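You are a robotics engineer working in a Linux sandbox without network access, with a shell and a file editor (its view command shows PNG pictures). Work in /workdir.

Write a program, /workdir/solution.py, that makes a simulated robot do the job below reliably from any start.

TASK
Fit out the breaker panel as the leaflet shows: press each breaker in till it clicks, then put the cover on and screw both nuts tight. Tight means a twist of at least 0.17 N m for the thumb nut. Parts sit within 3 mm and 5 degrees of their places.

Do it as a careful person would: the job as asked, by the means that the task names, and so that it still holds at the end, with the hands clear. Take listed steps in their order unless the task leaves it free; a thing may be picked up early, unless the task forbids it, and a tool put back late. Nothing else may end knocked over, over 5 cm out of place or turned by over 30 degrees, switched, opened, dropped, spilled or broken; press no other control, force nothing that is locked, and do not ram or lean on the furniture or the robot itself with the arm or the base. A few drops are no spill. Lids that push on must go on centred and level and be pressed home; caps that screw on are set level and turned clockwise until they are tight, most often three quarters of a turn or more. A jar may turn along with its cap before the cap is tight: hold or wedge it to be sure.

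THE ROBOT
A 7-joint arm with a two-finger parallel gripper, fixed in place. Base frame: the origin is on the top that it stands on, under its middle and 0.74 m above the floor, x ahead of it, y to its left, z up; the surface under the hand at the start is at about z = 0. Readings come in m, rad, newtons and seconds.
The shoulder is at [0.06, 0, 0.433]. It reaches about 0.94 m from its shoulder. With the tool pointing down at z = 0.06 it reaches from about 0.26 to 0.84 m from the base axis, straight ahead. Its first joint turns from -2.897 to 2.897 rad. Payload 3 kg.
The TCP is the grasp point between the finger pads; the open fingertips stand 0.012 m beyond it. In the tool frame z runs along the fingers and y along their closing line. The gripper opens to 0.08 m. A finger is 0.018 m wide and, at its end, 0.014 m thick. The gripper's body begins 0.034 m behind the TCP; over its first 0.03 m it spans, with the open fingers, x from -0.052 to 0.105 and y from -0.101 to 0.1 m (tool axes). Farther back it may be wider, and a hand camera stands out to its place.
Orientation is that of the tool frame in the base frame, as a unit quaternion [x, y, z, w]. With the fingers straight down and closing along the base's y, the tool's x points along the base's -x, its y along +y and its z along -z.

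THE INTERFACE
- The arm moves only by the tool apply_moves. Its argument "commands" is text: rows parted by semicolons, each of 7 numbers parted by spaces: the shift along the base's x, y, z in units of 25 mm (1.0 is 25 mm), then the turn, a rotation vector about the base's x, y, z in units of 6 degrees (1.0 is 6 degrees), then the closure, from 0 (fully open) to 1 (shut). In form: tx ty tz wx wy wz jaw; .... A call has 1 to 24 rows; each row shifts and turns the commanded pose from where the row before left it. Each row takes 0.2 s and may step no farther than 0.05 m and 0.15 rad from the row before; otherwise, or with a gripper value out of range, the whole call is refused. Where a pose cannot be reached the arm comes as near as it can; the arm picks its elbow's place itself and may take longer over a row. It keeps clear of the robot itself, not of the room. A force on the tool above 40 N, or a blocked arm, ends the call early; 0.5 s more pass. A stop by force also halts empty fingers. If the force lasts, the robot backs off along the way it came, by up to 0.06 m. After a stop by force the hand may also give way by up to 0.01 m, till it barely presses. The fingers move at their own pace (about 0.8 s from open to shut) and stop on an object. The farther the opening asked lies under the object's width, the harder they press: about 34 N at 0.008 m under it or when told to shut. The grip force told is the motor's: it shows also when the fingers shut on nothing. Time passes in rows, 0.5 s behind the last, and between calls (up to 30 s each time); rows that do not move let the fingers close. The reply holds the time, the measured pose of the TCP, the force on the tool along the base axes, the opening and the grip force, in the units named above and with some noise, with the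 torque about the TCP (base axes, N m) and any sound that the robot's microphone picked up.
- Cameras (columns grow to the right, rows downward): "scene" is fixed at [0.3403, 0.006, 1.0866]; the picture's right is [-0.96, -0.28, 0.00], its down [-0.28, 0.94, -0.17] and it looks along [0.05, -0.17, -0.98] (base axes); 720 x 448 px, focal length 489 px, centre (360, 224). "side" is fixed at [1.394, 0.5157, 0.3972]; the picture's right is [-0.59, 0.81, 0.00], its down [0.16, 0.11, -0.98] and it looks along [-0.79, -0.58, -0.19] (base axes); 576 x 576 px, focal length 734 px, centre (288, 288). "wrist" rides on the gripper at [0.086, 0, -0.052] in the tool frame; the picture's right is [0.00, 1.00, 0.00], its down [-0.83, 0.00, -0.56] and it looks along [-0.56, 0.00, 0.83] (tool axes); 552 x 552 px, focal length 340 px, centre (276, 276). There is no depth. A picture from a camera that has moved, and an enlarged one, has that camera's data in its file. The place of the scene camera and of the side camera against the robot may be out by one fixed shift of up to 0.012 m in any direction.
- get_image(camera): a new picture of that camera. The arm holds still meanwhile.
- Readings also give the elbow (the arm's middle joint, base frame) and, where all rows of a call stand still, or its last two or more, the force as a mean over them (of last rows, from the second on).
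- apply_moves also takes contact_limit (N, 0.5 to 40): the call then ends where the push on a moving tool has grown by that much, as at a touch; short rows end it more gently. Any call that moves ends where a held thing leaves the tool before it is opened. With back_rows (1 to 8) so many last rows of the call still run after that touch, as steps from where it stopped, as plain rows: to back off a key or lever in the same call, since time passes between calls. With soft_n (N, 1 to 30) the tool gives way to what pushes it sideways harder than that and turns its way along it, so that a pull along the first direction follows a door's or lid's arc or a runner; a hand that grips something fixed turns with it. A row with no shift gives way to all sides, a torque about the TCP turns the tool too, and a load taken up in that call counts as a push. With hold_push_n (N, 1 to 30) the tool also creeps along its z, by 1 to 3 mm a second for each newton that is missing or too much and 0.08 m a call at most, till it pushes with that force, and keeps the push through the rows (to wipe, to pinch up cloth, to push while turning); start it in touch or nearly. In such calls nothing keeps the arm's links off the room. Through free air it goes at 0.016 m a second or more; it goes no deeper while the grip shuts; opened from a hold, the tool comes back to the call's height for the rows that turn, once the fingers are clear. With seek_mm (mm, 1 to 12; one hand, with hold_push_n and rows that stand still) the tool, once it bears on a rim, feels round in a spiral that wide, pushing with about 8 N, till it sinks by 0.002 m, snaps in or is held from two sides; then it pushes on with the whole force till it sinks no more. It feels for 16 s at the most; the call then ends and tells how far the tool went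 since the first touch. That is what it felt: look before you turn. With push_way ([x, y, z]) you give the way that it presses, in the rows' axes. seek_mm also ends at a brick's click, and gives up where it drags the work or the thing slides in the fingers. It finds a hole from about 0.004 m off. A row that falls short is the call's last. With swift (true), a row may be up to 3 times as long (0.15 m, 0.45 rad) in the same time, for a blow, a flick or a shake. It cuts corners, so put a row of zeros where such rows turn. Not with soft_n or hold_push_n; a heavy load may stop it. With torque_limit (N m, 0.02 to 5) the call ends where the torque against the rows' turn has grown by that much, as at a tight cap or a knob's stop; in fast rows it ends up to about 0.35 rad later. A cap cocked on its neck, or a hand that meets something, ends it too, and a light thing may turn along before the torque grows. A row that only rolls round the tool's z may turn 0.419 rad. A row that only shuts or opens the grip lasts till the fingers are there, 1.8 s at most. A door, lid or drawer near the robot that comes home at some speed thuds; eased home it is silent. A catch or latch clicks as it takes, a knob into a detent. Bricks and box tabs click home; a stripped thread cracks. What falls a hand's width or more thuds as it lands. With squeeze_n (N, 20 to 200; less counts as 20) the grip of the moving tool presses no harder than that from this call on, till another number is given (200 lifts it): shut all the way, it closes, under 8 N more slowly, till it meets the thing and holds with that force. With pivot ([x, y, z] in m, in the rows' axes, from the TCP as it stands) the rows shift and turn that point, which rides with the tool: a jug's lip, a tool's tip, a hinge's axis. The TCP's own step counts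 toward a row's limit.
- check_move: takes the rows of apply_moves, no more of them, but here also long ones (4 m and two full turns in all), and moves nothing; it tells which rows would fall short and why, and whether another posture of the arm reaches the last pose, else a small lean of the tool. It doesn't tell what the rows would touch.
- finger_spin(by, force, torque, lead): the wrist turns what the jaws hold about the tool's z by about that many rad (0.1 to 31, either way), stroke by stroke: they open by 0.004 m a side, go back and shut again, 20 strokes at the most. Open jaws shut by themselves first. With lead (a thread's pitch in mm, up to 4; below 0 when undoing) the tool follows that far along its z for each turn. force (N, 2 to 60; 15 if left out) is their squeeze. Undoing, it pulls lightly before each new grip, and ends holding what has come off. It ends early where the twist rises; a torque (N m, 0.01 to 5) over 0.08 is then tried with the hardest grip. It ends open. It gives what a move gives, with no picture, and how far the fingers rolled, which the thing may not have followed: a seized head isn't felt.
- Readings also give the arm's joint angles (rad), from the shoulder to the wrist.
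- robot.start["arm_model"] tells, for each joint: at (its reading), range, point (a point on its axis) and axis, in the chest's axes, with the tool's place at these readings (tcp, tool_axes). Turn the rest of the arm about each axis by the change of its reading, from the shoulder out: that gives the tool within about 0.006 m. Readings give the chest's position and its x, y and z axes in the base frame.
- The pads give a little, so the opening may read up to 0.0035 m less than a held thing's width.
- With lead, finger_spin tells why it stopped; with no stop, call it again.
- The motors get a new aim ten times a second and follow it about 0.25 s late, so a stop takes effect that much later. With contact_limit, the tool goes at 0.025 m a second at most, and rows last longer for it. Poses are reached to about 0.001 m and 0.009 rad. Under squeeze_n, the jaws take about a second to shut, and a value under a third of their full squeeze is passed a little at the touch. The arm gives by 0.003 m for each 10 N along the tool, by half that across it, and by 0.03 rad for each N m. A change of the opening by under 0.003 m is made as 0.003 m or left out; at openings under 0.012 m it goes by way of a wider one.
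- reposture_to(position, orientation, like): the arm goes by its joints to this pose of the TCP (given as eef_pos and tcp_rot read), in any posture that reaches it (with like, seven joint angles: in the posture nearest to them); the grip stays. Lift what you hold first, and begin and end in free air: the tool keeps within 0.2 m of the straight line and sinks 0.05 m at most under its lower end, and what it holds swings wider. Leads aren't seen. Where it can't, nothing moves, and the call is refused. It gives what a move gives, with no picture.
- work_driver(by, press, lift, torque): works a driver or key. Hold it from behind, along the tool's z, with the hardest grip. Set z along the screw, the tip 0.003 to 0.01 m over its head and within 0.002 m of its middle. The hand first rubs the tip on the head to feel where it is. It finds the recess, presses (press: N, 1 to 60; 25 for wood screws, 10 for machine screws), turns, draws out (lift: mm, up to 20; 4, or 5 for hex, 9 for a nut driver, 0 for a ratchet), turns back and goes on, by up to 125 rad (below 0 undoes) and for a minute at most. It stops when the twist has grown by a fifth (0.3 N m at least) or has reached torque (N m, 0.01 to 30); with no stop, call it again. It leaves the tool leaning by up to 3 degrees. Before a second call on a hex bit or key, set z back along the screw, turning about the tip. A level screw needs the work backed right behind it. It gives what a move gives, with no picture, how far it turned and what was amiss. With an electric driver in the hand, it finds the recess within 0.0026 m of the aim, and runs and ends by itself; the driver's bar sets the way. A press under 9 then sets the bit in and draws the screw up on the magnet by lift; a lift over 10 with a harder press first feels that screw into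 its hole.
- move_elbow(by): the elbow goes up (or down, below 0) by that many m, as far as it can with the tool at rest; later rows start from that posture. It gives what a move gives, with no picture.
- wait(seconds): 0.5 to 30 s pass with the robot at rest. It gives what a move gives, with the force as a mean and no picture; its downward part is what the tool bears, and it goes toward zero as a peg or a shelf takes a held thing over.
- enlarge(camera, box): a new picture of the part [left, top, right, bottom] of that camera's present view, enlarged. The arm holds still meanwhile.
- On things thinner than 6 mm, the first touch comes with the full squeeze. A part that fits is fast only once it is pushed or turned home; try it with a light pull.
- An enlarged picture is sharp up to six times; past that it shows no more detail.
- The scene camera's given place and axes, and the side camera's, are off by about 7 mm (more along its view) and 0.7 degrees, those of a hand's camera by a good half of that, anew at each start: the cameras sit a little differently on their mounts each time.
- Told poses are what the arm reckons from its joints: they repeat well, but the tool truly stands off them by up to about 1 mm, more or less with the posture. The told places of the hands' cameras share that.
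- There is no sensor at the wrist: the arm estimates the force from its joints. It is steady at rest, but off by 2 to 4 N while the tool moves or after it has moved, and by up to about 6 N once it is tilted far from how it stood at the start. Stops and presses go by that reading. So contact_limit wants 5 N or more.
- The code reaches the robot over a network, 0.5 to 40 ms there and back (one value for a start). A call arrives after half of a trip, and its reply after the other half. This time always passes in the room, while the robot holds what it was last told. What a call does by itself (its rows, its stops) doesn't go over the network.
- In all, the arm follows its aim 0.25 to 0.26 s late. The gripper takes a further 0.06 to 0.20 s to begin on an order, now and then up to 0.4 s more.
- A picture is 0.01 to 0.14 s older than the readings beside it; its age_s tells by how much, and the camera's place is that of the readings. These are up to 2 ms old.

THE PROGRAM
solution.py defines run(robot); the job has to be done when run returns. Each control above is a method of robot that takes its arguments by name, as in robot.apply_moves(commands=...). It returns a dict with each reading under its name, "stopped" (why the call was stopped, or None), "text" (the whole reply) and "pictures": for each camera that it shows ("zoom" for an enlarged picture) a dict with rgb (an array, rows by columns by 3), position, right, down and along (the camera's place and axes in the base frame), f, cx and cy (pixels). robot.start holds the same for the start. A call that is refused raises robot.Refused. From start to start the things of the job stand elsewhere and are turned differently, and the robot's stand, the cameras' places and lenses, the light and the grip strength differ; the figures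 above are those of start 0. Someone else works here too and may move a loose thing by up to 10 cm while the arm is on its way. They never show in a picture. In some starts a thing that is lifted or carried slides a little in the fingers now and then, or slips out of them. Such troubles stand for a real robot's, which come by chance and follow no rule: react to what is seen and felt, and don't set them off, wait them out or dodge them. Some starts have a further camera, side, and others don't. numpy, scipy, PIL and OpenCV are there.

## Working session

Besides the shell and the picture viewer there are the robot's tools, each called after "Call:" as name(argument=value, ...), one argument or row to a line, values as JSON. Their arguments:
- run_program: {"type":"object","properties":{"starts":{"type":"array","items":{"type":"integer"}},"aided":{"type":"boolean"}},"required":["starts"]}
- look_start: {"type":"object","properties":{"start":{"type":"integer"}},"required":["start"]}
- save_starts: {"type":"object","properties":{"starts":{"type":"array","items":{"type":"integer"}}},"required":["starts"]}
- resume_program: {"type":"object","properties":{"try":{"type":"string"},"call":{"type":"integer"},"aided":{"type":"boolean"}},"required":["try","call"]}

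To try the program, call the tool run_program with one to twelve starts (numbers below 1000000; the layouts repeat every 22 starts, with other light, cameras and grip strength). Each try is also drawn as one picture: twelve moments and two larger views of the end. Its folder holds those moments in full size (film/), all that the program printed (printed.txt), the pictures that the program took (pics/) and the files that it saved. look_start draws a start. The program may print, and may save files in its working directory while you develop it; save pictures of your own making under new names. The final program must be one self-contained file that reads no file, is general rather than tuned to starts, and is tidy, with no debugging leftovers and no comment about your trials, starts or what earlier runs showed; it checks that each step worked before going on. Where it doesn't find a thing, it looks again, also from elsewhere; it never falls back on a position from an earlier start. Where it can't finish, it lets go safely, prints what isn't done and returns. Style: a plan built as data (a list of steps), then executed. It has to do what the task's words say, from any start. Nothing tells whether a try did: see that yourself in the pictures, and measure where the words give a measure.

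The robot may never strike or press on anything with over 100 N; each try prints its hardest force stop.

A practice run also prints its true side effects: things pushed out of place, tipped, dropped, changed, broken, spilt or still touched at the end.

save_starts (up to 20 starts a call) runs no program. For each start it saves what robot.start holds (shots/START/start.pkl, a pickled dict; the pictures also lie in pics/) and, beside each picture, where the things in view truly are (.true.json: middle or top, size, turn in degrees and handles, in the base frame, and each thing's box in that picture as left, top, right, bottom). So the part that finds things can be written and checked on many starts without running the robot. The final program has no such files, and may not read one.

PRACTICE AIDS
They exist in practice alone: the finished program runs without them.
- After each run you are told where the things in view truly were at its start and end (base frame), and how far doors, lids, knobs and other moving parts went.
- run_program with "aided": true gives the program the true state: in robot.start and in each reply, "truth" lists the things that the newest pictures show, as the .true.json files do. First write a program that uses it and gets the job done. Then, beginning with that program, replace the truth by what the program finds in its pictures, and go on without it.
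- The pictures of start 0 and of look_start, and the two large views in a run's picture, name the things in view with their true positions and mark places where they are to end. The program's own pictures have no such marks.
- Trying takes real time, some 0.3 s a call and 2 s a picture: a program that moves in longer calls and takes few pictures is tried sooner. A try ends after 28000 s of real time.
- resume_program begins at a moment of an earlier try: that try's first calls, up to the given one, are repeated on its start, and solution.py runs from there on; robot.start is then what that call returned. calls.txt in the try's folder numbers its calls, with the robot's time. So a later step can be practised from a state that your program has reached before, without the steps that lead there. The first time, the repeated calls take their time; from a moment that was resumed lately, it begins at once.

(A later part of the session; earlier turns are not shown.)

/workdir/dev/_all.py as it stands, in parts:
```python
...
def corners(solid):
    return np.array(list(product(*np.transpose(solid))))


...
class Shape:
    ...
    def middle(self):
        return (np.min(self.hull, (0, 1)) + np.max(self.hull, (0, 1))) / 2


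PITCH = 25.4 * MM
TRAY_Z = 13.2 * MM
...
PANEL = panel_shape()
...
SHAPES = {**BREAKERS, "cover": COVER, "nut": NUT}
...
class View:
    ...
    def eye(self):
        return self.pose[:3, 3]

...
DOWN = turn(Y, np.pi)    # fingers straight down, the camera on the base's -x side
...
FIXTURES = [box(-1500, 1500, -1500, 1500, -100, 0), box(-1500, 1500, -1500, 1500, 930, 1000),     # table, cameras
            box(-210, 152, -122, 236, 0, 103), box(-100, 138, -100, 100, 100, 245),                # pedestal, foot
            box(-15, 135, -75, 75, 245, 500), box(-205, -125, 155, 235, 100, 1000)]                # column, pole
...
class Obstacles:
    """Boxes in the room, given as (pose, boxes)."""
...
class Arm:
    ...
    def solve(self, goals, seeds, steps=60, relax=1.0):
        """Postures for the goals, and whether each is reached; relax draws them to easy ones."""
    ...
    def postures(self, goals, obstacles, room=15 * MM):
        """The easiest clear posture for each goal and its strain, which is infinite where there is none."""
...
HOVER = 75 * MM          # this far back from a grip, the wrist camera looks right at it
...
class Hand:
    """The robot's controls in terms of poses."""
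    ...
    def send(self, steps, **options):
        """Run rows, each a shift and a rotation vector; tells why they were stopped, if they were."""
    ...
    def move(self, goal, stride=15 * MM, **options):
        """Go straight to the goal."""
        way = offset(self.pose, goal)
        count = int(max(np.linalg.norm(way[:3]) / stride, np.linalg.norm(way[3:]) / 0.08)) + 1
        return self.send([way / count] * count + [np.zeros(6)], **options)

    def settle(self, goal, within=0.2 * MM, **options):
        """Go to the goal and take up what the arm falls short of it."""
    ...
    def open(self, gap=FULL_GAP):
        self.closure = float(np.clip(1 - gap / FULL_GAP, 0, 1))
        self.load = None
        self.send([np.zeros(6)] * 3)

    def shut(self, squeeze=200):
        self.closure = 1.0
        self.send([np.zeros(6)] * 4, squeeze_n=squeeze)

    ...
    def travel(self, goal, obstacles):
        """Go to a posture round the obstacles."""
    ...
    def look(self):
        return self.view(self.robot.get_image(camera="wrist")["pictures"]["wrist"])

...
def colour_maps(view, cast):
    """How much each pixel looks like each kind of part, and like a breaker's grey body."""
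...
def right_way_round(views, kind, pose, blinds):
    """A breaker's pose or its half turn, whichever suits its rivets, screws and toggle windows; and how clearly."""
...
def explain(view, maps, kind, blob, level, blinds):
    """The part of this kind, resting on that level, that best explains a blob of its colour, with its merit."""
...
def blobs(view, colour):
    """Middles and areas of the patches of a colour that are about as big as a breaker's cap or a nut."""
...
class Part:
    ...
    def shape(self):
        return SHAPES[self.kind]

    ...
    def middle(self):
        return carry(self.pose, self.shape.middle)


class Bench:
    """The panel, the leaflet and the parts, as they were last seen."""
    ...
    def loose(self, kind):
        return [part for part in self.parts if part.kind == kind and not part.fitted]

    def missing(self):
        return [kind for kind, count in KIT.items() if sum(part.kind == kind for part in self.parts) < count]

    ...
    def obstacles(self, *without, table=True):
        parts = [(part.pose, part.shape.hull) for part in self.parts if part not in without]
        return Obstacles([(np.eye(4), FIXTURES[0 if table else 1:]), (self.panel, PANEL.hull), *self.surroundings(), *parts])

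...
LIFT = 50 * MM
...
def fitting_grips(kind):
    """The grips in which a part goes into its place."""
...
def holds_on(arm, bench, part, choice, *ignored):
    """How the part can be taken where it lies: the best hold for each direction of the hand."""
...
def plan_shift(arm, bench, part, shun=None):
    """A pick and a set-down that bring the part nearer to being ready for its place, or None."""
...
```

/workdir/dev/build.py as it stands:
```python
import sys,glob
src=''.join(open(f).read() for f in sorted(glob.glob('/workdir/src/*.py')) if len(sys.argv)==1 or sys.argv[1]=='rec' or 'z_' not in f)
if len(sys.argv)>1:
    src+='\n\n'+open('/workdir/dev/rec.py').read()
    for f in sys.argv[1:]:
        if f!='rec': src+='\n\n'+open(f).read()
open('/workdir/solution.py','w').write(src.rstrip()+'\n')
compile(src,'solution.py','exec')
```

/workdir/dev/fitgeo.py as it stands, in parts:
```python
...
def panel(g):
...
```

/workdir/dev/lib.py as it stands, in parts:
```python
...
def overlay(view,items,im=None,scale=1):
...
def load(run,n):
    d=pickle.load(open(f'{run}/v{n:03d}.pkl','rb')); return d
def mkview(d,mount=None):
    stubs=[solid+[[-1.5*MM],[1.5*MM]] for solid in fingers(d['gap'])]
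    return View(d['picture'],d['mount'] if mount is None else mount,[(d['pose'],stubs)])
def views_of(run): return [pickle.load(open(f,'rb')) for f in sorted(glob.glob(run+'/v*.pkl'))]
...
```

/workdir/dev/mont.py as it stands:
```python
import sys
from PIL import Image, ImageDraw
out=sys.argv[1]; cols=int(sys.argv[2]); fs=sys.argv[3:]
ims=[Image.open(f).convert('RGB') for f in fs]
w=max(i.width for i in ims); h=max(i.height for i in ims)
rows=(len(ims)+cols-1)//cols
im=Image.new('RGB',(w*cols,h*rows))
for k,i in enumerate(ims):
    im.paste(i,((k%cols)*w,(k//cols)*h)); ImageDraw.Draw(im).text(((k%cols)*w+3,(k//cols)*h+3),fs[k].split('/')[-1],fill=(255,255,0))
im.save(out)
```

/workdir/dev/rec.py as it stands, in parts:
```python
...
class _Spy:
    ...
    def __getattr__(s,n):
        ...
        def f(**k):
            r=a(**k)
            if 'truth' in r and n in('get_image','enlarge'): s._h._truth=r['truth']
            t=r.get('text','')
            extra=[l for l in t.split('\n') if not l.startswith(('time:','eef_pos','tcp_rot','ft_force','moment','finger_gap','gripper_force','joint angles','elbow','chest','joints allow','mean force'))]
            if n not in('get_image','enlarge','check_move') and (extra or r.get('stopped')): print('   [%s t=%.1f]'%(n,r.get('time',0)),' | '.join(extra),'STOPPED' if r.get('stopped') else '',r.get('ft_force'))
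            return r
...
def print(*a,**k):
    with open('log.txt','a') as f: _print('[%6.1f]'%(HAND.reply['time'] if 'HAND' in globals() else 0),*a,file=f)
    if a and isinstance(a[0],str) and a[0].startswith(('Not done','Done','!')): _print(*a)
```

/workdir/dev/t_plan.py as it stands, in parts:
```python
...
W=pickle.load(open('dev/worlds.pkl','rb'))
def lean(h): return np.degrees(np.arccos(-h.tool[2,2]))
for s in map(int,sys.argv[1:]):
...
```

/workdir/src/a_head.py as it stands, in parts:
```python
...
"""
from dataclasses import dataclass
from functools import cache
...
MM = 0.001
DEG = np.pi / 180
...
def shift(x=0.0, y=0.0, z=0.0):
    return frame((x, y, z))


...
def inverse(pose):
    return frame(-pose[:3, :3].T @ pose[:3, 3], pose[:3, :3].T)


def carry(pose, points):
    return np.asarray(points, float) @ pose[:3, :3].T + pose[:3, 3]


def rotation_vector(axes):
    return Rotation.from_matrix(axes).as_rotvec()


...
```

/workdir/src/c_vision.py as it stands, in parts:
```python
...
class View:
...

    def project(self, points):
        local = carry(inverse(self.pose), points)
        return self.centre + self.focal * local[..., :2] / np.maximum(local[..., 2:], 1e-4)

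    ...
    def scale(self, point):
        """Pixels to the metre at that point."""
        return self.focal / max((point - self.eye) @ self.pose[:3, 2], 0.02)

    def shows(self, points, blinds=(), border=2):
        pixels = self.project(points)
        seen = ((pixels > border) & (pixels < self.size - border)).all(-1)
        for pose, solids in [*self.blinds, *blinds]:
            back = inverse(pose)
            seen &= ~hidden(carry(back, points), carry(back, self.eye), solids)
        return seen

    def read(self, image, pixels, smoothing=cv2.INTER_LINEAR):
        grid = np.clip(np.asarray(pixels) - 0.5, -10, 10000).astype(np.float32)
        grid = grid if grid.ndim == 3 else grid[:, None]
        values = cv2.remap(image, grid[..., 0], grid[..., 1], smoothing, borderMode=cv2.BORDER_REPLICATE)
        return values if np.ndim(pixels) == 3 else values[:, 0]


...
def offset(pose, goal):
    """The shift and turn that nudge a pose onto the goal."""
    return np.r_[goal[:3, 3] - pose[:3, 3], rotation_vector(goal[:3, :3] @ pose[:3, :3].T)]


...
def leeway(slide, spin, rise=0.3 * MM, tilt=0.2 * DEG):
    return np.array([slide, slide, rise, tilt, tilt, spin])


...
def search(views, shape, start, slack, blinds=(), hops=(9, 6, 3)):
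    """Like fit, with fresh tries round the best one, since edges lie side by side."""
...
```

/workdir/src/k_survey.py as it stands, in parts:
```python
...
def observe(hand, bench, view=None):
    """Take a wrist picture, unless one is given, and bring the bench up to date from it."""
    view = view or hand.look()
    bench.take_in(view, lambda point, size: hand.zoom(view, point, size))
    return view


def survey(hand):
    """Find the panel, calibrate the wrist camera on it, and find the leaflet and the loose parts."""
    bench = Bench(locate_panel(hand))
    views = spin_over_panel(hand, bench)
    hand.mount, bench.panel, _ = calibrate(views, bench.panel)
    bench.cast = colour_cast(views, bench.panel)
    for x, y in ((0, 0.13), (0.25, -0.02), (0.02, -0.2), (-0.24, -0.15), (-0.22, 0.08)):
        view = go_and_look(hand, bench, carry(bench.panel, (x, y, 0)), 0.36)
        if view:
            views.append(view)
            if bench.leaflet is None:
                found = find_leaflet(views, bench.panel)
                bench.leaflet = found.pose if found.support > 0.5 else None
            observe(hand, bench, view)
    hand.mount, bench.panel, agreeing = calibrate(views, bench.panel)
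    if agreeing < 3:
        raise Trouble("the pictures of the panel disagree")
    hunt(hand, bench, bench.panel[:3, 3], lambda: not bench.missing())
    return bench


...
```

```bash
cd /workdir; python3 - <<'E'
p='/workdir/src/c_vision.py'; s=open(p).read()
s=s.replace('''    def project(self, points):''','''    def within(self, pose):
        """The same view, told in the frame of a pose."""
        moved = copy(self)
        moved.pose = inverse(pose) @ self.pose
        moved.blinds = [(inverse(pose) @ place, solids) for place, solids in self.blinds]
        return moved

    def project(self, points):''')
open(p,'w').write(s)
p='/workdir/src/a_head.py'; s=open(p).read()
s=s.replace("from dataclasses","from copy import copy\nfrom dataclasses"); open(p,'w').write(s)
p='/workdir/src/k_survey.py'; s=open(p).read()
s=s.replace('''lambda: not bench.missing())
''','''lambda: not bench.missing())
    bench.footing += [part.middle[:2] for part in bench.parts] + list(carry(bench.panel, corners(PANEL.hull[4]))[:, :2])
''')
open(p,'w').write(s)
E
sed -i 's/np.arccos(-h.tool\[2,2\])/np.arccos(min(1,-h.tool[2,2]))/' dev/t_plan.py
cat > dev/x_common.py <<'E'
def mm(p): return (np.r_[p[:3,3]*1000,rotation_vector(p[:3,:3])/DEG]).round(2)
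def posture_for(hand,tool,like):
    return hand.arm.solve(tool,like,30,0)[0][0]
def in_hand(hand,view,part,guess):
    slack=np.array([6*MM,1*MM,6*MM,1.5*DEG,12*DEG,1.5*DEG])
    f=search([view.within(hand.pose)],part.shape,guess,slack,(),(4,2))
    print('in hand %.2f n%d'%(f.support,f.points),mm(inverse(guess)@f.pose))
    return f.pose
def pick(hand,bench,part,hold):
    hand.open(hold.grip.opening)
    hand.travel(posture_for(hand,hold.tool@shift(z=-HOVER),hold.joints),bench.obstacles())
    old=part.pose; observe(hand,bench); print('moved',mm(inverse(old)@part.pose),part.quality,part.seen==bench.pictures)
    tool=part.pose@hold.grip.pose
    s=hand.move(tool,contact_limit=10); print('down',s,mm(inverse(tool)@hand.pose),hand.force)
    hand.settle(tool); print('settled',mm(inverse(tool)@hand.pose))
    hand.shut(); print('gap',hand.gap,hand.reply['gripper_force'],hand.force,mm(inverse(tool)@hand.pose))
    guess=inverse(hand.pose)@part.pose
    s=hand.move(shift(z=LIFT)@tool,stride=8*MM); print('lifted',s,hand.gap,hand.force)
    hand.load=(in_hand(hand,hand.look(),part,guess),part.shape.hull)
def put(hand,bench,part,hold):
    hand.travel(posture_for(hand,shift(z=LIFT)@hold.tool,hold.joints),bench.obstacles(part))
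    held=in_hand(hand,hand.look(),part,hand.load[0])
    tool=hold.pose@inverse(held)
    hand.move(shift(z=8*MM)@tool); hand.settle(shift(z=8*MM)@tool); print('above',hand.force)
    s=hand.move(shift(z=-3*MM)@tool,stride=1.5*MM,contact_limit=6); print('touch',s,(hand.pose-tool)[:3,3]*1000,hand.force)
    part.pose=hold.pose
    hand.open(hold.grip.opening)
    hand.move(hand.pose@shift(z=-HOVER))
    observe(hand,bench); print('stands',mm(inverse(hold.pose)@part.pose),part.quality,part.seen==bench.pictures)
def panel_now(hand,bench,view,part,held):
    blinds=[(p.pose,p.shape.solids) for p in bench.parts if p is not part]+[(hand.pose@held,part.shape.solids)]
    f=search([view],PANEL,bench.panel,leeway(3*MM,0.5*DEG,2*MM,0.3*DEG),blinds,(2,))
    print('panel %.2f n%d'%(f.support,f.points),mm(inverse(bench.panel)@f.pose))
    return f.pose
def ready(hand,bench,part):
    for _ in range(3):
        H=holds_on(hand.arm,bench,part,fitting_grips(part.kind)) if part.pose[2,2]>.9 else []
        if H: return H[0]
        a,c=plan_shift(hand.arm,bench,part)
        print('plan',a.grip.width,a.tool[2,2],c.tool[2,2],a.cost,c.cost)
        pick(hand,bench,part,a); put(hand,bench,part,c)
E
cat > dev/e2.py <<'E'
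def run(robot):
    hand=Hand(robot); bench=survey(hand)
    print('missing',bench.missing(),[(p.kind,p.middle,round(p.quality,2)) for p in bench.parts])
    for kind,slot in (('red',0.5),('green',2)):
        part=min(bench.loose(kind),key=lambda p:-p.pose[2,2]+np.linalg.norm(p.middle))
        hold=ready(hand,bench,part)
        pick(hand,bench,part,hold)
        seat=shift((slot-3.5)*PITCH,0,TRAY_Z)
        held=hand.load[0]
        tool=bench.panel@seat@inverse(held)
        q,st=hand.arm.postures(tool,bench.obstacles(part))
        hand.travel(posture_for(hand,shift(z=0.095)@tool,q[0]),bench.obstacles(part))
        for rise,bias in ((0.018,0.6*MM),(0.012,0)):
            view=hand.look(); held=in_hand(hand,view,part,held); panel=panel_now(hand,bench,view,part,held)
            tool=panel@seat@inverse(held)
            g=panel@seat@shift(bias,0,rise)@inverse(held)
            hand.settle(shift(z=hand.pose[2,3]-g[2,3])@g); print('aligned',mm(inverse(g)@hand.pose))
            s=hand.move(g,contact_limit=8); print('lowered',s,mm(inverse(g)@hand.pose),hand.force)
            hand.settle(g); print('settled',mm(inverse(g)@hand.pose),hand.force)
        for k in range(26):
            s=hand.send([np.array([0,0,-1*MM,0,0,0]),np.zeros(6),np.zeros(6)])
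            print(k,s,mm(inverse(tool)@hand.pose),hand.force,hand.reply['moment'],hand.gap)
            if s or hand.force[2]>33: break
        view=hand.look(); held=in_hand(hand,view,part,held); panel=panel_now(hand,bench,view,part,held)
        print('seated',mm(inverse(panel@seat)@hand.pose@held))
        hand.move(tool)
        hand.open(58*MM); hand.move(shift(z=HOVER)@hand.pose); part.pose=bench.panel@seat; part.fitted=True; hand.look()
E
python3 dev/build.py dev/x_common.py dev/e2.py
```

```text
(no output)
```

Call:
run_program(
  starts=[14],
  aided=true,
)

```text
start 14: the program crashed; ended at 179 s after 134 calls; force stops 2, the hardest at 58 N; side effects: none; picture: runs/010_start14/film.png
truly, at the start (base frame, m): panel cover middle [0.076, -0.274, 0.03], turned 92.0 degrees; red double breaker middle [0.648, -0.15, 0.025], turned 130.0 degrees; green breaker middle [0.59, -0.296, 0.012], turned 62.0 degrees; blue breaker middle [0.482, -0.224, 0.037], turned -179.0 degrees; green breaker middle [0.676, -0.297, 0.012], turned -149.0 degrees; yellow double breaker middle [0.275, -0.117, 0.025], turned -92.0 degrees; blue breaker middle [0.627, -0.43, 0.012], turned 26.0 degrees; thumb nut middle [0.507, -0.347, 0.007], turned -109.0 degrees; thumb nut middle [0.366, -0.429, 0.007], turned -51.0 degrees; panel leaflet middle [0.312, -0.567, 0.133], turned -179.0 degrees; cover rest middle [0.076, -0.274, 0.009], turned -178.0 degrees; blue knob middle [-0.065, -0.365, 0.019], turned 0.0 degrees; blue cartridge middle [-0.065, -0.275, 0.027], turned -110.0 degrees
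truly, at the end (base frame, m): panel cover middle [0.076, -0.274, 0.03], turned 92.0 degrees; red double breaker middle [0.648, -0.15, 0.025], turned 130.0 degrees; green breaker middle [0.59, -0.296, 0.012], turned 62.0 degrees; blue breaker middle [0.482, -0.224, 0.037], turned -179.0 degrees; green breaker middle [0.676, -0.297, 0.012], turned -149.0 degrees; yellow double breaker middle [0.275, -0.117, 0.025], turned -92.0 degrees; blue breaker middle [0.627, -0.43, 0.012], turned 26.0 degrees; thumb nut middle [0.507, -0.347, 0.007], turned -109.0 degrees; thumb nut middle [0.366, -0.429, 0.007], turned -51.0 degrees; panel leaflet middle [0.312, -0.567, 0.133], turned -179.0 degrees; cover rest middle [0.076, -0.274, 0.009], turned -178.0 degrees
Traceback (most recent call last):
  File "solution.py", line 1472, in run
    hold=ready(hand,bench,part)
  File "solution.py", line 1462, in ready
    a,c=plan_shift(hand.arm,bench,part)
    ^^^
TypeError: cannot unpack non-iterable NoneType object
```

```bash
cd /workdir; cat $(ls -d runs/* | tail -1)/log.txt | cut -c1-260
```

```text
[  51.3] missing [] [('yellow', array([ 0.2741, -0.1173,  0.0238]), np.float64(0.74)), ('blue', array([ 0.4814, -0.2249,  0.035 ]), np.float64(0.38)), ('nut', array([ 0.5069, -0.3476,  0.0059]), np.float64(0.93)), ('nut', array([ 0.3658, -0.4297,  0.0059]), np
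[  51.3] plan 0.044 -0.6414564236290905 -0.766044443118978 1.3733499354012382 3.0253206369046617
[  61.6] moved [  -1.39    0.32    0.37    0.11    0.11 -180.  ] 0.6044205457628802 True
[  61.6]    [apply_moves t=64.8] stopped in row 12: the force on the tool changed by as much as was asked; the commanded pose now lies on the row's line, as far along as the tool got STOPPED [-0.4, -3.3, -1.3]
[  64.8] down stopped in row 12: the force on the tool changed by as much as was asked; the commanded pose now lies on the row's line, as far along as the tool got [ -53.91    0.25   -9.96  -86.2     0.24 -102.14] [-0.4 -3.3 -1.3]
[  64.8]    [apply_moves t=66.0] stops so far: 1, the hardest at 58 N | stopped in row 4: the force on the tool passed its limit at 58 N (the readings are from after the stop); the commanded pose is now the measured one STOPPED [0.2, -2.4, -2.2]
[  66.0] settled [-56.18  -6.42  -4.92 -85.82   0.91 -96.3 ]
[  66.0]    [apply_moves t=68.0] stops so far: 1, the hardest at 58 N  [-0.2, -2.1, -3.0]
[  68.0] gap 0.0 27.4 [-0.2 -2.1 -3. ] [-57.1   -6.16  -4.46 -84.66   0.5  -95.96]
[  68.0]    [apply_moves t=68.9] stops so far: 2, the hardest at 58 N | stopped in row 3: the force on the tool passed its limit at 40 N (the readings are from after the stop); the commanded pose is now the measured one STOPPED [-0.5, -1.2, -1.3]
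[  68.9] lifted stopped in row 3: the force on the tool passed its limit at 40 N (the readings are from after the stop); the commanded pose is now the measured one 0.0 [-0.5 -1.2 -1.3]
[  68.9] in hand 0.82 n329 [-1.35 -0.87  1.12  0.52 -0.81  2.59]
[  68.9]    [reposture_to t=71.7] stops so far: 2, the hardest at 58 N  [-0.8, -2.4, -3.0]
[  71.7]    [reposture_to t=73.6] stops so far: 2, the hardest at 58 N  [-0.3, -1.3, -0.5]
[  73.6]    [reposture_to t=75.2] stops so far: 2, the hardest at 58 N  [0.1, 0.0, 0.6]
[  75.2]    [reposture_to t=76.8] stops so far: 2, the hardest at 58 N  [-0.1, 1.5, -1.0]
[  76.8]    [reposture_to t=78.5] stops so far: 2, the hardest at 58 N  [1.9, -0.3, -1.3]
[  78.5] in hand 0.24 n318 [-1.17  1.16 -2.73 -2.65 -2.82  0.36]
[  78.5]    [apply_moves t=84.0] stops so far: 2, the hardest at 58 N  [-0.3, 1.0, 0.8]
[  84.0]    [apply_moves t=85.5] stops so far: 2, the hardest at 58 N  [-0.2, 1.0, -1.0]
[  85.5]    [apply_moves t=86.5] stops so far: 2, the hardest at 58 N  [0.1, -0.2, 0.4]
[  86.5]    [apply_moves t=87.4] stops so far: 2, the hardest at 58 N  [-0.6, 0.0, 0.6]
[  87.4]    [apply_moves t=88.3] stops so far: 2, the hardest at 58 N  [0.4, -0.5, 1.7]
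[  88.3]    [apply_moves t=89.2] stops so far: 2, the hardest at 58 N  [-1.1, 0.5, 0.8]
[  89.2] above [-1.1  0.5  0.8]
[  89.2]    [apply_moves t=91.5] stops so far: 2, the hardest at 58 N  [-0.3, -0.5, 0.2]
[  91.5] touch None [-0.3336 -0.1441 -2.602 ] [-0.3 -0.5  0.2]
[  91.5]    [apply_moves t=93.2] stops so far: 2, the hardest at 58 N  [-0.3, -0.5, 0.0]
[  93.2]    [apply_moves t=95.1] stops so far: 2, the hardest at 58 N  [-0.2, -0.2, 0.9]
[  95.1] stands [0. 0. 0. 0. 0. 0.] 0.6044205457628802 False
[  95.1]    [apply_moves t=99.9] stops so far: 2, the hardest at 58 N  [-0.3, -0.2, 0.8]
[  99.9]    [reposture_to t=102.3] stops so far: 2, the hardest at 58 N  [-0.2, 0.3, 0.9]
[ 102.3]    [reposture_to t=104.6] stops so far: 2, the hardest at 58 N  [0.2, -0.5, 0.9]
[ 104.6]    [reposture_to t=106.9] stops so far: 2, the hardest at 58 N  [0.7, 0.2, -0.1]
[ 106.9]    [reposture_to t=109.1] stops so far: 2, the hardest at 58 N  [1.4, 0.1, 0.5]
[ 109.1] moved [0. 0. 0. 0. 0. 0.] 0.6044205457628802 False
[ 109.1]    [apply_moves t=113.8] stops so far: 2, the hardest at 58 N  [0.2, 1.6, -0.5]
[ 113.8] down None [-0.06  0.04 -0.2  -0.01  0.16 -0.23] [ 0.2  1.6 -0.5]
[ 113.8]    [apply_moves t=114.8] stops so far: 2, the hardest at 58 N  [1.8, 1.3, 1.1]
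[ 114.8]    [apply_moves t=115.7] stops so far: 2, the hardest at 58 N  [1.4, 0.6, 0.1]
[ 115.7]    [apply_moves t=116.6] stops so far: 2, the hardest at 58 N  [0.7, 1.6, 0.1]
[ 116.6]    [apply_moves t=117.5] stops so far: 2, the hardest at 58 N  [1.8, -0.3, 0.7]
[ 117.5] settled [ 0.43  0.12  1.1  -0.01  0.16 -0.23]
[ 117.5]    [apply_moves t=119.4] stops so far: 2, the hardest at 58 N  [0.1, -1.5, 0.7]
[ 119.4] gap 0.0 29.5 [ 0.1 -1.5  0.7] [ 0.38  0.42  1.    0.34 -0.13 -0.23]
[ 119.4]    [apply_moves t=121.5] stops so far: 2, the hardest at 58 N  [2.0, -0.8, 0.2]
[ 121.5] lifted None 0.0 [ 2.  -0.8  0.2]
[ 121.5] in hand 0.29 n298 [-1.96  0.12 -0.73  0.84 -1.18  0.6 ]
[ 121.5]    [reposture_to t=123.9] stops so far: 2, the hardest at 58 N  [1.1, -0.2, 0.1]
[ 123.9]    [reposture_to t=125.9] stops so far: 2, the hardest at 58 N  [0.5, -0.7, -1.5]
[ 125.9] in hand 0.26 n307 [ 2.97  0.5  -1.03  0.42 -1.97 -0.51]
[ 125.9] panel 0.97 n403 [ 0.25 -0.04 -0.19 -0.02  0.04 -0.02]
[ 125.9]    [apply_moves t=127.1] stops so far: 2, the hardest at 58 N  [0.4, 0.9, 1.5]
[ 127.1]    [apply_moves t=128.0] stops so far: 2, the hardest at 58 N  [1.1, 0.5, -0.3]
[ 128.0]    [apply_moves t=128.9] stops so far: 2, the hardest at 58 N  [0.4, -0.9, -0.1]
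[ 128.9]    [apply_moves t=129.8] stops so far: 2, the hardest at 58 N  [1.0, -0.4, -0.4]
[ 129.8] aligned [ -4.5    2.   -75.69   0.03  -0.35  -0.33]
[ 129.8]    [apply_moves t=133.5] stops so far: 2, the hardest at 58 N  [0.8, -0.8, 0.4]
[ 133.5] lowered None [ 0.21 -0.04 -0.56  0.04  0.34  0.25] [ 0.8 -0.8  0.4]
[ 133.5]    [apply_moves t=134.4] stops so far: 2, the hardest at 58 N  [0.7, 0.0, 0.3]
[ 134.4]    [apply_moves t=135.3] stops so far: 2, the hardest at 58 N  [1.4, 0.5, 0.4]
[ 135.3]    [apply_moves t=136.2] stops so far: 2, the hardest at 58 N  [1.3, 0.3, 0.4]
[ 136.2]    [apply_moves t=137.2] stops so far: 2, the hardest at 58 N  [2.0, 0.0, 0.6]
[ 137.2] settled [ 0.23 -0.05 -0.16 -0.3  -0.12  0.25] [2.  0.  0.6]
[ 137.2] in hand 0.32 n310 [ 1.39  1.08 -1.07 -1.05 -1.61 -0.51]
[ 137.2] panel 0.95 n357 [ 0.05 -0.01 -0.12 -0.07  0.08  0.05]
[ 137.2]    [apply_moves t=138.4] stops so far: 2, the hardest at 58 N  [1.3, -0.1, 0.3]
[ 138.4]    [apply_moves t=139.3] stops so far: 2, the hardest at 58 N  [2.2, 0.1, -1.2]
[ 139.3]    [apply_moves t=140.2] stops so far: 2, the hardest at 58 N  [0.9, 0.1, 0.4]
[ 140.2]    [apply_moves t=141.2] stops so far: 2, the hardest at 58 N  [1.5, -0.4, 0.3]
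[ 141.2] aligned [ 0.48  0.33 -4.9  -0.01  0.39  0.41]
[ 141.2]    [apply_moves t=142.1] stops so far: 2, the hardest at 58 N  [1.8, 0.9, -0.3]
[ 142.1] lowered None [-0.35 -0.48 -0.71 -0.02 -0.41 -0.05] [ 1.8  0.9 -0.3]
[ 142.1]    [apply_moves t=143.0] stops so far: 2, the hardest at 58 N  [2.2, 0.5, 0.4]
[ 143.0]    [apply_moves t=143.9] stops so far: 2, the hardest at 58 N  [1.4, 0.4, 1.1]
[ 143.9]    [apply_moves t=144.8] stops so far: 2, the hardest at 58 N  [0.9, -0.2, -0.5]
[ 144.8]    [apply_moves t=145.7] stops so far: 2, the hardest at 58 N  [1.6, 0.4, 0.0]
[ 145.7] settled [-0.64  0.82 -0.29 -0.03  0.16 -0.05] [1.6 0.4 0. ]
[ 145.7]    [apply_moves t=146.8] stops so far: 2, the hardest at 58 N  [2.0, 0.7, 0.8]
[ 146.8] 0 None [ -1.46   0.59 -11.15  -0.03   0.16  -0.05] [2.  0.7 0.8] [-0.11, 0.15, -0.04] 0.0
[ 146.8]    [apply_moves t=147.9] stops so far: 2, the hardest at 58 N  [1.2, 0.0, 1.5]
[ 147.9] 1 None [ -1.29   0.59 -10.37  -0.03   0.16  -0.05] [1.2 0.  1.5] [-0.07, 0.08, -0.05] 0.0
[ 147.9]    [apply_moves t=149.0] stops so far: 2, the hardest at 58 N  [1.5, 0.3, 1.7]
[ 149.0] 2 None [-1.29  0.59 -9.16 -0.03  0.16 -0.05] [1.5 0.3 1.7] [-0.11, 0.16, 0.09] 0.0
[ 149.0]    [apply_moves t=150.2] stops so far: 2, the hardest at 58 N  [1.2, -0.2, 1.1]
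[ 150.2] 3 None [-1.21  0.49 -8.27 -0.03  0.16 -0.05] [ 1.2 -0.2  1.1] [-0.05, 0.06, 0.13] 0.0
[ 150.2]    [apply_moves t=151.3] stops so far: 2, the hardest at 58 N  [1.1, 0.3, 0.0]
[ 151.3] 4 None [-1.02  0.5  -7.18 -0.03  0.16 -0.05] [1.1 0.3 0. ] [-0.09, 0.14, 0.19] 0.0
[ 151.3]    [apply_moves t=152.4] stops so far: 2, the hardest at 58 N  [0.1, -1.0, -0.6]
[ 152.4] 5 None [-0.85  0.5  -6.39 -0.03  0.16 -0.05] [ 0.1 -1.  -0.6] [0.01, -0.08, 0.1] 0.0
[ 152.4]    [apply_moves t=153.5] stops so far: 2, the hardest at 58 N  [0.8, -0.9, -0.5]
[ 153.5] 6 None [-1.07  0.49 -5.37 -0.03  0.16 -0.05] [ 0.8 -0.9 -0.5] [0.0, 0.02, 0.14] 0.0
[ 153.5]    [apply_moves t=154.6] stops so far: 2, the hardest at 58 N  [1.4, -0.3, -0.9]
[ 154.6] 7 None [-0.88  0.5  -4.28 -0.03  0.16 -0.05] [ 1.4 -0.3 -0.9] [-0.06, 0.08, 0.11] 0.0
[ 154.6]    [apply_moves t=155.7] stops so far: 2, the hardest at 58 N  [0.6, 0.8, 0.5]
[ 155.7] 8 None [-0.68  0.6  -3.09 -0.03  0.16 -0.05] [0.6 0.8 0.5] [-0.12, 0.0, 0.06] 0.0
[ 155.7]    [apply_moves t=156.8] stops so far: 2, the hardest at 58 N  [0.6, 0.3, 2.1]
[ 156.8] 9 None [-0.61  0.4  -2.39 -0.03  0.16 -0.05] [0.6 0.3 2.1] [-0.1, 0.11, 0.01] 0.0
[ 156.8]    [apply_moves t=157.9] stops so far: 2, the hardest at 58 N  [1.0, 0.2, 1.9]
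[ 157.9] 10 None [-0.71  0.5  -1.18 -0.03  0.16 -0.05] [1.  0.2 1.9] [-0.1, 0.14, 0.02] 0.0
[ 157.9]    [apply_moves t=159.0] stops so far: 2, the hardest at 58 N  [1.7, 0.5, 0.7]
[ 159.0] 11 None [-0.34  0.4  -0.31 -0.03  0.16 -0.05] [1.7 0.5 0.7] [-0.14, 0.15, 0.11] 0.0
[ 159.0]    [apply_moves t=160.1] stops so far: 2, the hardest at 58 N  [2.5, 0.4, -0.1]
[ 160.1] 12 None [-0.44  0.5   0.8  -0.03  0.16 -0.05] [ 2.5  0.4 -0.1] [-0.23, 0.16, 0.13] 0.0
[ 160.1]    [apply_moves t=161.2] stops so far: 2, the hardest at 58 N  [2.3, -0.1, 0.9]
[ 161.2] 13 None [-0.44  0.5   2.01 -0.03  0.16 -0.05] [ 2.3 -0.1  0.9] [-0.17, 0.16, 0.04] 0.0
[ 161.2]    [apply_moves t=162.3] stops so far: 2, the hardest at 58 N  [1.2, 0.0, 0.3]
[ 162.3] 14 None [-0.26  0.6   2.99 -0.03  0.16 -0.05] [1.2 0.  0.3] [-0.12, -0.05, 0.08] 0.0
[ 162.3]    [apply_moves t=163.5] stops so far: 2, the hardest at 58 N  [1.2, -0.2, 0.3]
[ 163.5] 15 None [-0.28  0.5   3.9  -0.03  0.16 -0.05] [ 1.2 -0.2  0.3] [-0.18, 0.08, 0.11] 0.0
[ 163.5]    [apply_moves t=164.6] stops so far: 2, the hardest at 58 N  [1.5, -0.1, 0.1]
[ 164.6] 16 None [-0.2   0.6   4.9  -0.03  0.16 -0.05] [ 1.5 -0.1  0.1] [-0.01, 0.11, 0.06] 0.0
[ 164.6]    [apply_moves t=165.7] stops so far: 2, the hardest at 58 N  [1.6, -0.8, 1.0]
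[ 165.7] 17 None [-0.13  0.41  5.69 -0.03  0.16 -0.05] [ 1.6 -0.8  1. ] [-0.02, 0.08, 0.03] 0.0
[ 165.7]    [apply_moves t=166.8] stops so far: 2, the hardest at 58 N  [0.9, -0.5, 1.6]
[ 166.8] 18 None [-0.04  0.71  6.79 -0.03  0.16 -0.05] [ 0.9 -0.5  1.6] [-0.04, 0.0, -0.02] 0.0
[ 166.8]    [apply_moves t=167.9] stops so far: 2, the hardest at 58 N  [1.2, -0.4, 0.6]
[ 167.9] 19 None [-0.03  0.61  7.99 -0.03  0.16 -0.05] [ 1.2 -0.4  0.6] [-0.1, 0.18, -0.01] 0.0
[ 167.9]    [apply_moves t=169.0] stops so far: 2, the hardest at 58 N  [0.9, 0.1, -0.3]
[ 169.0] 20 None [-0.15  0.5   9.01 -0.03  0.16 -0.05] [ 0.9  0.1 -0.3] [-0.13, 0.15, 0.03] 0.0
[ 169.0]    [apply_moves t=170.1] stops so far: 2, the hardest at 58 N  [1.3, 0.0, -0.8]
[ 170.1] 21 None [ 0.12  0.51  9.79 -0.03  0.16 -0.05] [ 1.3  0.  -0.8] [-0.12, 0.13, 0.0] 0.0
[ 170.1]    [apply_moves t=171.2] stops so far: 2, the hardest at 58 N  [1.7, 0.4, -0.2]
[ 171.2] 22 None [ 0.33  0.61 11.07 -0.03  0.16 -0.05] [ 1.7  0.4 -0.2] [-0.16, 0.21, 0.04] 0.0
[ 171.2]    [apply_moves t=172.3] stops so far: 2, the hardest at 58 N  [2.9, 0.0, -0.9]
[ 172.3] 23 None [ 1.22 -0.28 12.   -0.03  0.16 -0.05] [ 2.9  0.  -0.9] [-0.09, 0.31, 0.13] 0.0
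[ 172.3]    [apply_moves t=173.4] stops so far: 2, the hardest at 58 N  [0.9, -0.1, -0.7]
[ 173.4] 24 None [ 1.01 -0.18 13.02 -0.03  0.16 -0.05] [ 0.9 -0.1 -0.7] [-0.17, 0.12, 0.11] 0.0
[ 173.4]    [apply_moves t=174.6] stops so far: 2, the hardest at 58 N  [1.5, 0.3, -0.2]
[ 174.6] 25 None [ 1.2  -0.48 14.01 -0.03  0.16 -0.05] [ 1.5  0.3 -0.2] [-0.19, 0.12, 0.06] 0.0
[ 174.6] in hand 0.36 n296 [-6.35  0.16  1.49  0.75  3.16  0.38]
[ 174.6] panel 0.96 n294 [ 0.18  0.07 -0.11 -0.06  0.2  -0.01]
[ 174.6] seated [ -6.31   0.48 -12.79   0.71   2.88   0.49]
[ 174.6]    [apply_moves t=175.8] stops so far: 2, the hardest at 58 N  [1.4, -0.4, 0.3]
[ 175.8]    [apply_moves t=177.5] stops so far: 2, the hardest at 58 N  [1.1, -0.5, -1.5]
[ 177.5]    [apply_moves t=179.4] stops so far: 2, the hardest at 58 N  [1.6, -0.3, -0.4]
```

```bash
cd /workdir; sed -i "s/'joints allow','mean force'/'joints allow','mean force','stops so far'/" dev/rec.py; cat > dev/e3.py <<'E'
def run(robot):
    hand=Hand(robot); fx=Obstacles([(np.eye(4),FIXTURES)])
    g=shift(0.42,-0.2,0.2)@DOWN
    q,s=hand.arm.postures(g,fx); hand.travel(q[0],fx)
    base=hand.pose.copy(); q0=hand.joints.copy(); cmd=np.zeros(6)
    def st(step,n=1,still=0,tag=''):
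        nonlocal cmd
        step=np.array(step,float); cmd=cmd+step*n
        hand.send([step*np.r_[MM,MM,MM,DEG,DEG,DEG]]*n+[np.zeros(6)]*still)
        o=offset(base,hand.pose)/np.r_[MM,MM,MM,DEG,DEG,DEG]
        print(tag,cmd.round(1),'err',(o-cmd).round(2),'dq',((hand.joints-q0)*1000).round().astype(int))
    st([0]*6); st([0]*6,3)
    for k in range(8): st([0.3,0,0,0,0,0])
    for k in range(8): st([-0.3,0,0,0,0,0])
    for k in range(6): st([0,0.3,0,0,0,0])
    for k in range(6): st([0,0,0,0.2,0,0])
    for k in range(4): st([0,0,0,0,0,0.3])
    st([0]*6,10,tag='rest')
    for k in range(3):
        st([0,0,5,0,0,0],4); st([0,0,-5,0,0,0],4)
    for k in range(2):
        st([5,0,0,0,0,0],4); st([-5,0,0,0,0,0],4); st([0,5,0,0,0,0],4); st([0,-5,0,0,0,0],4)
E
python3 dev/build.py dev/e3.py
cat > dev/t.py <<'E'
exec(open('/workdir/dev/lib.py').read())
r='runs/010_start14'; fs=[]
for i,d in enumerate(views_of(r)):
    if not d['bench']: continue
    v=mkview(d); red=[p for k,p,f in d['bench'][2] if k=='red']
    c=np.array([0.648,-0.15,0.025]); 
    if v.shows(c[None])[0] and i<26:
        b=Bench(d['bench'][0]); maps=colour_maps(v,np.array([0,.13,0]))
        bl=min(blobs(v,maps['red']),key=lambda x:np.linalg.norm(x[0]-v.project(c)),default=None)
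        if bl is None: continue
        m,p=explain(v,maps,'red',bl,0,b.blinds()); q,e=right_way_round([v],'red',p,b.blinds())
        print(i+1,'%.2f'%m,'scale',int(v.scale(c)),p[2,:3].round(1),'evid %.2f'%e,np.allclose(p,q))
        cv2.imwrite(f'v/o{i}.png',overlay(v,[(SHAPES['red'],p)])); fs.append(f'v/o{i}.png')
os.system('python3 dev/mont.py v/m.png 3 '+' '.join(fs[-3:]))
E
python3 dev/t.py
```

```text
3 0.50 scale 826 [-1. -0. -0.] evid 0.00 True
14 0.59 scale 977 [-1. -0. -0.] evid 0.00 True
15 0.72 scale 3437 [-1.  0. -0.] evid 0.00 True
18 0.00 scale 881 [0. 0. 1.] evid 0.00 True
20 0.71 scale 2134 [ 1. -0.  0.] evid 1.07 True
21 0.53 scale 2456 [-1. -0.  0.] evid 0.06 False
22 0.00 scale 3108 [0. 0. 1.] evid 0.00 True
23 0.65 scale 1799 [-1.  0.  0.] evid 0.12 False
24 0.61 scale 3481 [-1.  0.  0.] evid 0.08 False
26 0.28 scale 6203 [0. 1. 0.] evid 0.00 True
```

Call:
run_program(
  starts=[14],
  aided=true,
)

```text
start 14: the program ran to its end; ended at 50 s after 51 calls; force stops 0; side effects: none; picture: runs/011_start14/film.png
truly, at the start (base frame, m): panel cover middle [0.076, -0.274, 0.03], turned 92.0 degrees; red double breaker middle [0.648, -0.15, 0.025], turned 130.0 degrees; green breaker middle [0.59, -0.296, 0.012], turned 62.0 degrees; blue breaker middle [0.482, -0.224, 0.037], turned -179.0 degrees; green breaker middle [0.676, -0.297, 0.012], turned -149.0 degrees; yellow double breaker middle [0.275, -0.117, 0.025], turned -92.0 degrees; blue breaker middle [0.627, -0.43, 0.012], turned 26.0 degrees; thumb nut middle [0.507, -0.347, 0.007], turned -109.0 degrees; thumb nut middle [0.366, -0.429, 0.007], turned -51.0 degrees; panel leaflet middle [0.312, -0.567, 0.133], turned -179.0 degrees; cover rest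 middle [0.076, -0.274, 0.009], turned -178.0 degrees; blue knob middle [-0.065, -0.365, 0.019], turned 0.0 degrees; blue cartridge middle [-0.065, -0.275, 0.027], turned -110.0 degrees
truly, at the end (base frame, m): panel cover middle [0.076, -0.274, 0.03], turned 92.0 degrees; red double breaker middle [0.648, -0.15, 0.025], turned 130.0 degrees; green breaker middle [0.59, -0.296, 0.012], turned 62.0 degrees; blue breaker middle [0.482, -0.224, 0.037], turned -179.0 degrees; green breaker middle [0.676, -0.297, 0.012], turned -149.0 degrees; yellow double breaker middle [0.275, -0.117, 0.025], turned -92.0 degrees; blue breaker middle [0.627, -0.43, 0.012], turned 26.0 degrees; thumb nut middle [0.507, -0.347, 0.007], turned -109.0 degrees; thumb nut middle [0.366, -0.429, 0.007], turned -51.0 degrees; panel leaflet middle [0.312, -0.567, 0.133], turned -179.0 degrees; cover rest middle [0.076, -0.274, 0.009], turned -178.0 degrees
```

```bash
cd /workdir; cat $(ls -d runs/* | tail -1)/log.txt | cut -c10-200 | tr -s ' '
```

```text
 [0. 0. 0. 0. 0. 0.] err [ 0.6 0.4 -0.2 0. -0.11 0.11] dq [ 0 0 2 0 4 0 -2]
 [0. 0. 0. 0. 0. 0.] err [ 0.5 0.4 -0.2 0. -0.11 0.11] dq [ 0 0 2 0 4 0 -2]
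 [0.3 0. 0. 0. 0. 0. ] err [ 0.2 0.4 -0.2 0. -0.11 0.11] dq [ 0 0 2 0 4 0 -2]
 [0.6 0. 0. 0. 0. 0. ] err [-0.1 0.4 -0.2 0. -0.11 0.11] dq [ 0 0 2 0 4 0 -2]
 [0.9 0. 0. 0. 0. 0. ] err [ 0.4 1.2 -0.2 0. -0.11 0.11] dq [ 1 2 3 -2 2 1 2]
 [1.2 0. 0. 0. 0. 0. ] err [ 0.7 0.4 -0.4 0. -0.11 0.11] dq [ 0 4 2 -5 4 1 0]
 [1.5 0. 0. 0. 0. 0. ] err [ 0.3 0.5 -0.4 0. -0.11 0.11] dq [ 0 4 2 -4 2 1 0]
 [1.8 0. 0. 0. 0. 0. ] err [ 0. 0.4 -0.4 0. -0.11 0.11] dq [ 0 4 2 -4 2 1 0]
 [2.1 0. 0. 0. 0. 0. ] err [ 0.7 1. -0.6 0. -0.11 0.11] dq [ 1 4 3 -5 2 1 3]
 [2.4 0. 0. 0. 0. 0. ] err [ 0.3 1. -0.7 0. -0.11 0.11] dq [ 1 4 3 -5 2 1 2]
 [2.1 0. 0. 0. 0. 0. ] err [ 0.6 1. -0.6 0. -0.11 0.11] dq [ 1 4 3 -5 2 1 2]
 [1.8 0. 0. 0. 0. 0. ] err [ 0.9 1. -0.6 0. -0.11 0.11] dq [ 1 4 3 -5 2 1 2]
 [1.5 0. 0. 0. 0. 0. ] err [ 0.5 0.2 -0.6 0. -0.11 0.11] dq [ 0 4 2 -4 4 1 0]
 [1.2 0. 0. 0. 0. 0. ] err [ 0.8 0.2 -0.6 0. -0.11 0.11] dq [ 0 4 2 -4 2 1 0]
 [0.9 0. 0. 0. 0. 0. ] err [ 1.1 0.2 -0.6 0. -0.11 0.11] dq [ 0 4 2 -4 4 1 0]
 [0.6 0. 0. 0. 0. 0. ] err [ 0.6 1.2 -0.6 0. -0.11 0.11] dq [1 2 3 0 4 0 0]
 [0.3 0. 0. 0. 0. 0. ] err [ 1. 1.1 -0.5 0. -0.11 0.11] dq [ 1 2 3 -2 4 0 0]
 [-0. 0. 0. 0. 0. 0.] err [ 0.6 0.2 -0.6 0. -0.11 0.11] dq [ 0 2 2 0 4 0 -2]
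 [-0. 0.3 0. 0. 0. 0. ] err [ 0.6 -0.1 -0.5 0. -0.11 0.11] dq [ 0 2 2 0 4 0 -2]
 [-0. 0.6 0. 0. 0. 0. ] err [ 0.5 1.1 -0.7 0. -0. 0.11] dq [ 1 0 3 2 2 -2 2]
 [-0. 0.9 0. 0. 0. 0. ] err [ 0.5 0.7 -0.6 0. -0.11 0.11] dq [1 0 3 2 4 0 2]
 [-0. 1.2 0. 0. 0. 0. ] err [ 0.5 0.4 -0.6 0. -0.11 0.11] dq [1 0 3 2 4 0 2]
 [-0. 1.5 0. 0. 0. 0. ] err [ 0.5 0.1 -0.6 0. -0.11 0.11] dq [1 0 3 2 4 0 2]
 [-0. 1.8 0. 0. 0. 0. ] err [ 0.5 -0.2 -0.6 0. -0.11 0.11] dq [1 0 3 2 4 0 2]
 [-0. 1.8 0. 0.2 0. 0. ] err [ 0.5 -0.2 -0.6 -0.2 -0.11 0.11] dq [1 0 3 2 4 0 2]
 [-0. 1.8 0. 0.4 0. 0. ] err [ 0.5 -0.2 -0.6 -0.4 -0.11 0.11] dq [1 0 3 2 4 0 2]
 [-0. 1.8 0. 0.6 0. 0. ] err [ 1.5 0.5 -0.5 0.09 -0.11 0.11] dq [ -4 2 10 -4 31 8 -25]
 [-0. 1.8 0. 0.8 0. 0. ] err [ 1.4 0.6 -0.6 -0.11 -0.11 0.11] dq [ -4 2 10 -4 31 8 -23]
 [-0. 1.8 0. 1. 0. 0. ] err [ 1.4 0.5 -0.6 -0.31 -0.11 0.11] dq [ -4 2 10 -4 31 8 -23]
 [-0. 1.8 0. 1.2 0. 0. ] err [ 0.8 1.2 -0.5 0.18 -0.11 0.11] dq [-11 2 17 -4 61 15 -51]
 [-0. 1.8 0. 1.2 0. 0.3] err [ 0.7 1. -0.5 0.18 -0.11 -0.19] dq [-11 0 17 -4 59 15 -49]
 [-0. 1.8 0. 1.2 0. 0.6] err [ 0.7 1. -0.5 0.18 -0.11 -0.03] dq [-11 2 17 -4 59 15 -58]
 [-0. 1.8 0. 1.2 0. 0.9] err [ 0.7 1. -0.6 0.18 -0.11 -0.33] dq [-11 2 17 -4 59 15 -58]
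 [-0. 1.8 0. 1.2 0. 1.2] err [ 0.8 1. -0.6 0.18 -0.11 -0.06] dq [-11 2 19 -5 59 15 -66]
rest [-0. 1.8 0. 1.2 0. 1.2] err [ 0.8 1. -0.6 0.18 -0.11 -0.06] dq [-11 2 17 -5 59 15 -66]
 [-0. 1.8 20. 1.2 0. 1.2] err [ 0.6 0.8 -0. 0.18 -0.11 -0.06] dq [-11 -64 17 -2 61 78 -66]
 [-0. 1.8 0. 1.2 0. 1.2] err [ 0.9 0.6 0.3 0.18 -0.11 -0.06] dq [ -9 -2 16 -5 59 19 -66]
 [-0. 1.8 20. 1.2 0. 1.2] err [ 0.5 0.8 -0.3 0.18 -0.11 -0.06] dq [ -7 -64 14 -2 61 78 -66]
 [-0. 1.8 0. 1.2 0. 1.2] err [ 0.6 0.8 -0.1 0.18 -0.11 -0.06] dq [ -6 0 12 -5 61 17 -68]
 [-0. 1.8 20. 1.2 0. 1.2] err [ 0.1 0.8 -0.6 0.18 -0.11 -0.06] dq [ -4 -63 10 0 61 76 -68]
 [-0. 1.8 0. 1.2 0. 1.2] err [ 0.6 0.2 0.2 0.18 -0.11 -0.06] dq [ -2 -2 9 -5 61 19 -70]
 [20. 1.8 0. 1.2 0. 1.2] err [ 0.4 0.8 -0.6 0.18 -0. -0.06] dq [ 14 37 14 -61 52 36 -40]
 [0. 1.8 0. 1.2 0. 1.2] err [ 0.4 0. -0.2 0.18 -0.11 -0.06] dq [ 0 0 7 -5 63 15 -72]
 [ 0. 21.8 0. 1.2 0. 1.2] err [ 0.4 0.6 -0.5 0.18 -0.11 -0.06] dq [ 26 -19 23 26 63 5 -26]
 [0. 1.8 0. 1.2 0. 1.2] err [ 0.8 0.5 0.2 0.29 -0.11 -0.17] dq [ 3 -2 3 -5 63 19 -70]
 [20. 1.8 0. 1.2 0. 1.2] err [ 0.1 1. 0.2 0.18 -0. -0.06] dq [ 19 35 9 -60 54 38 -42]
 [0. 1.8 0. 1.2 0. 1.2] err [ 0.6 0.8 0.3 0.18 -0.11 -0.06] dq [ 5 -2 2 -4 65 17 -70]
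 [ 0. 21.8 0. 1.2 0. 1.2] err [ 0.2 0.4 0.2 0.18 -0.11 -0.06] dq [ 31 -21 19 26 63 7 -28]
 [0. 1.8 0. 1.2 0. 1.2] err [ 0.5 0.6 -0.2 0.29 -0.11 -0.06] dq [ 8 0 0 -5 65 19 -72]
```

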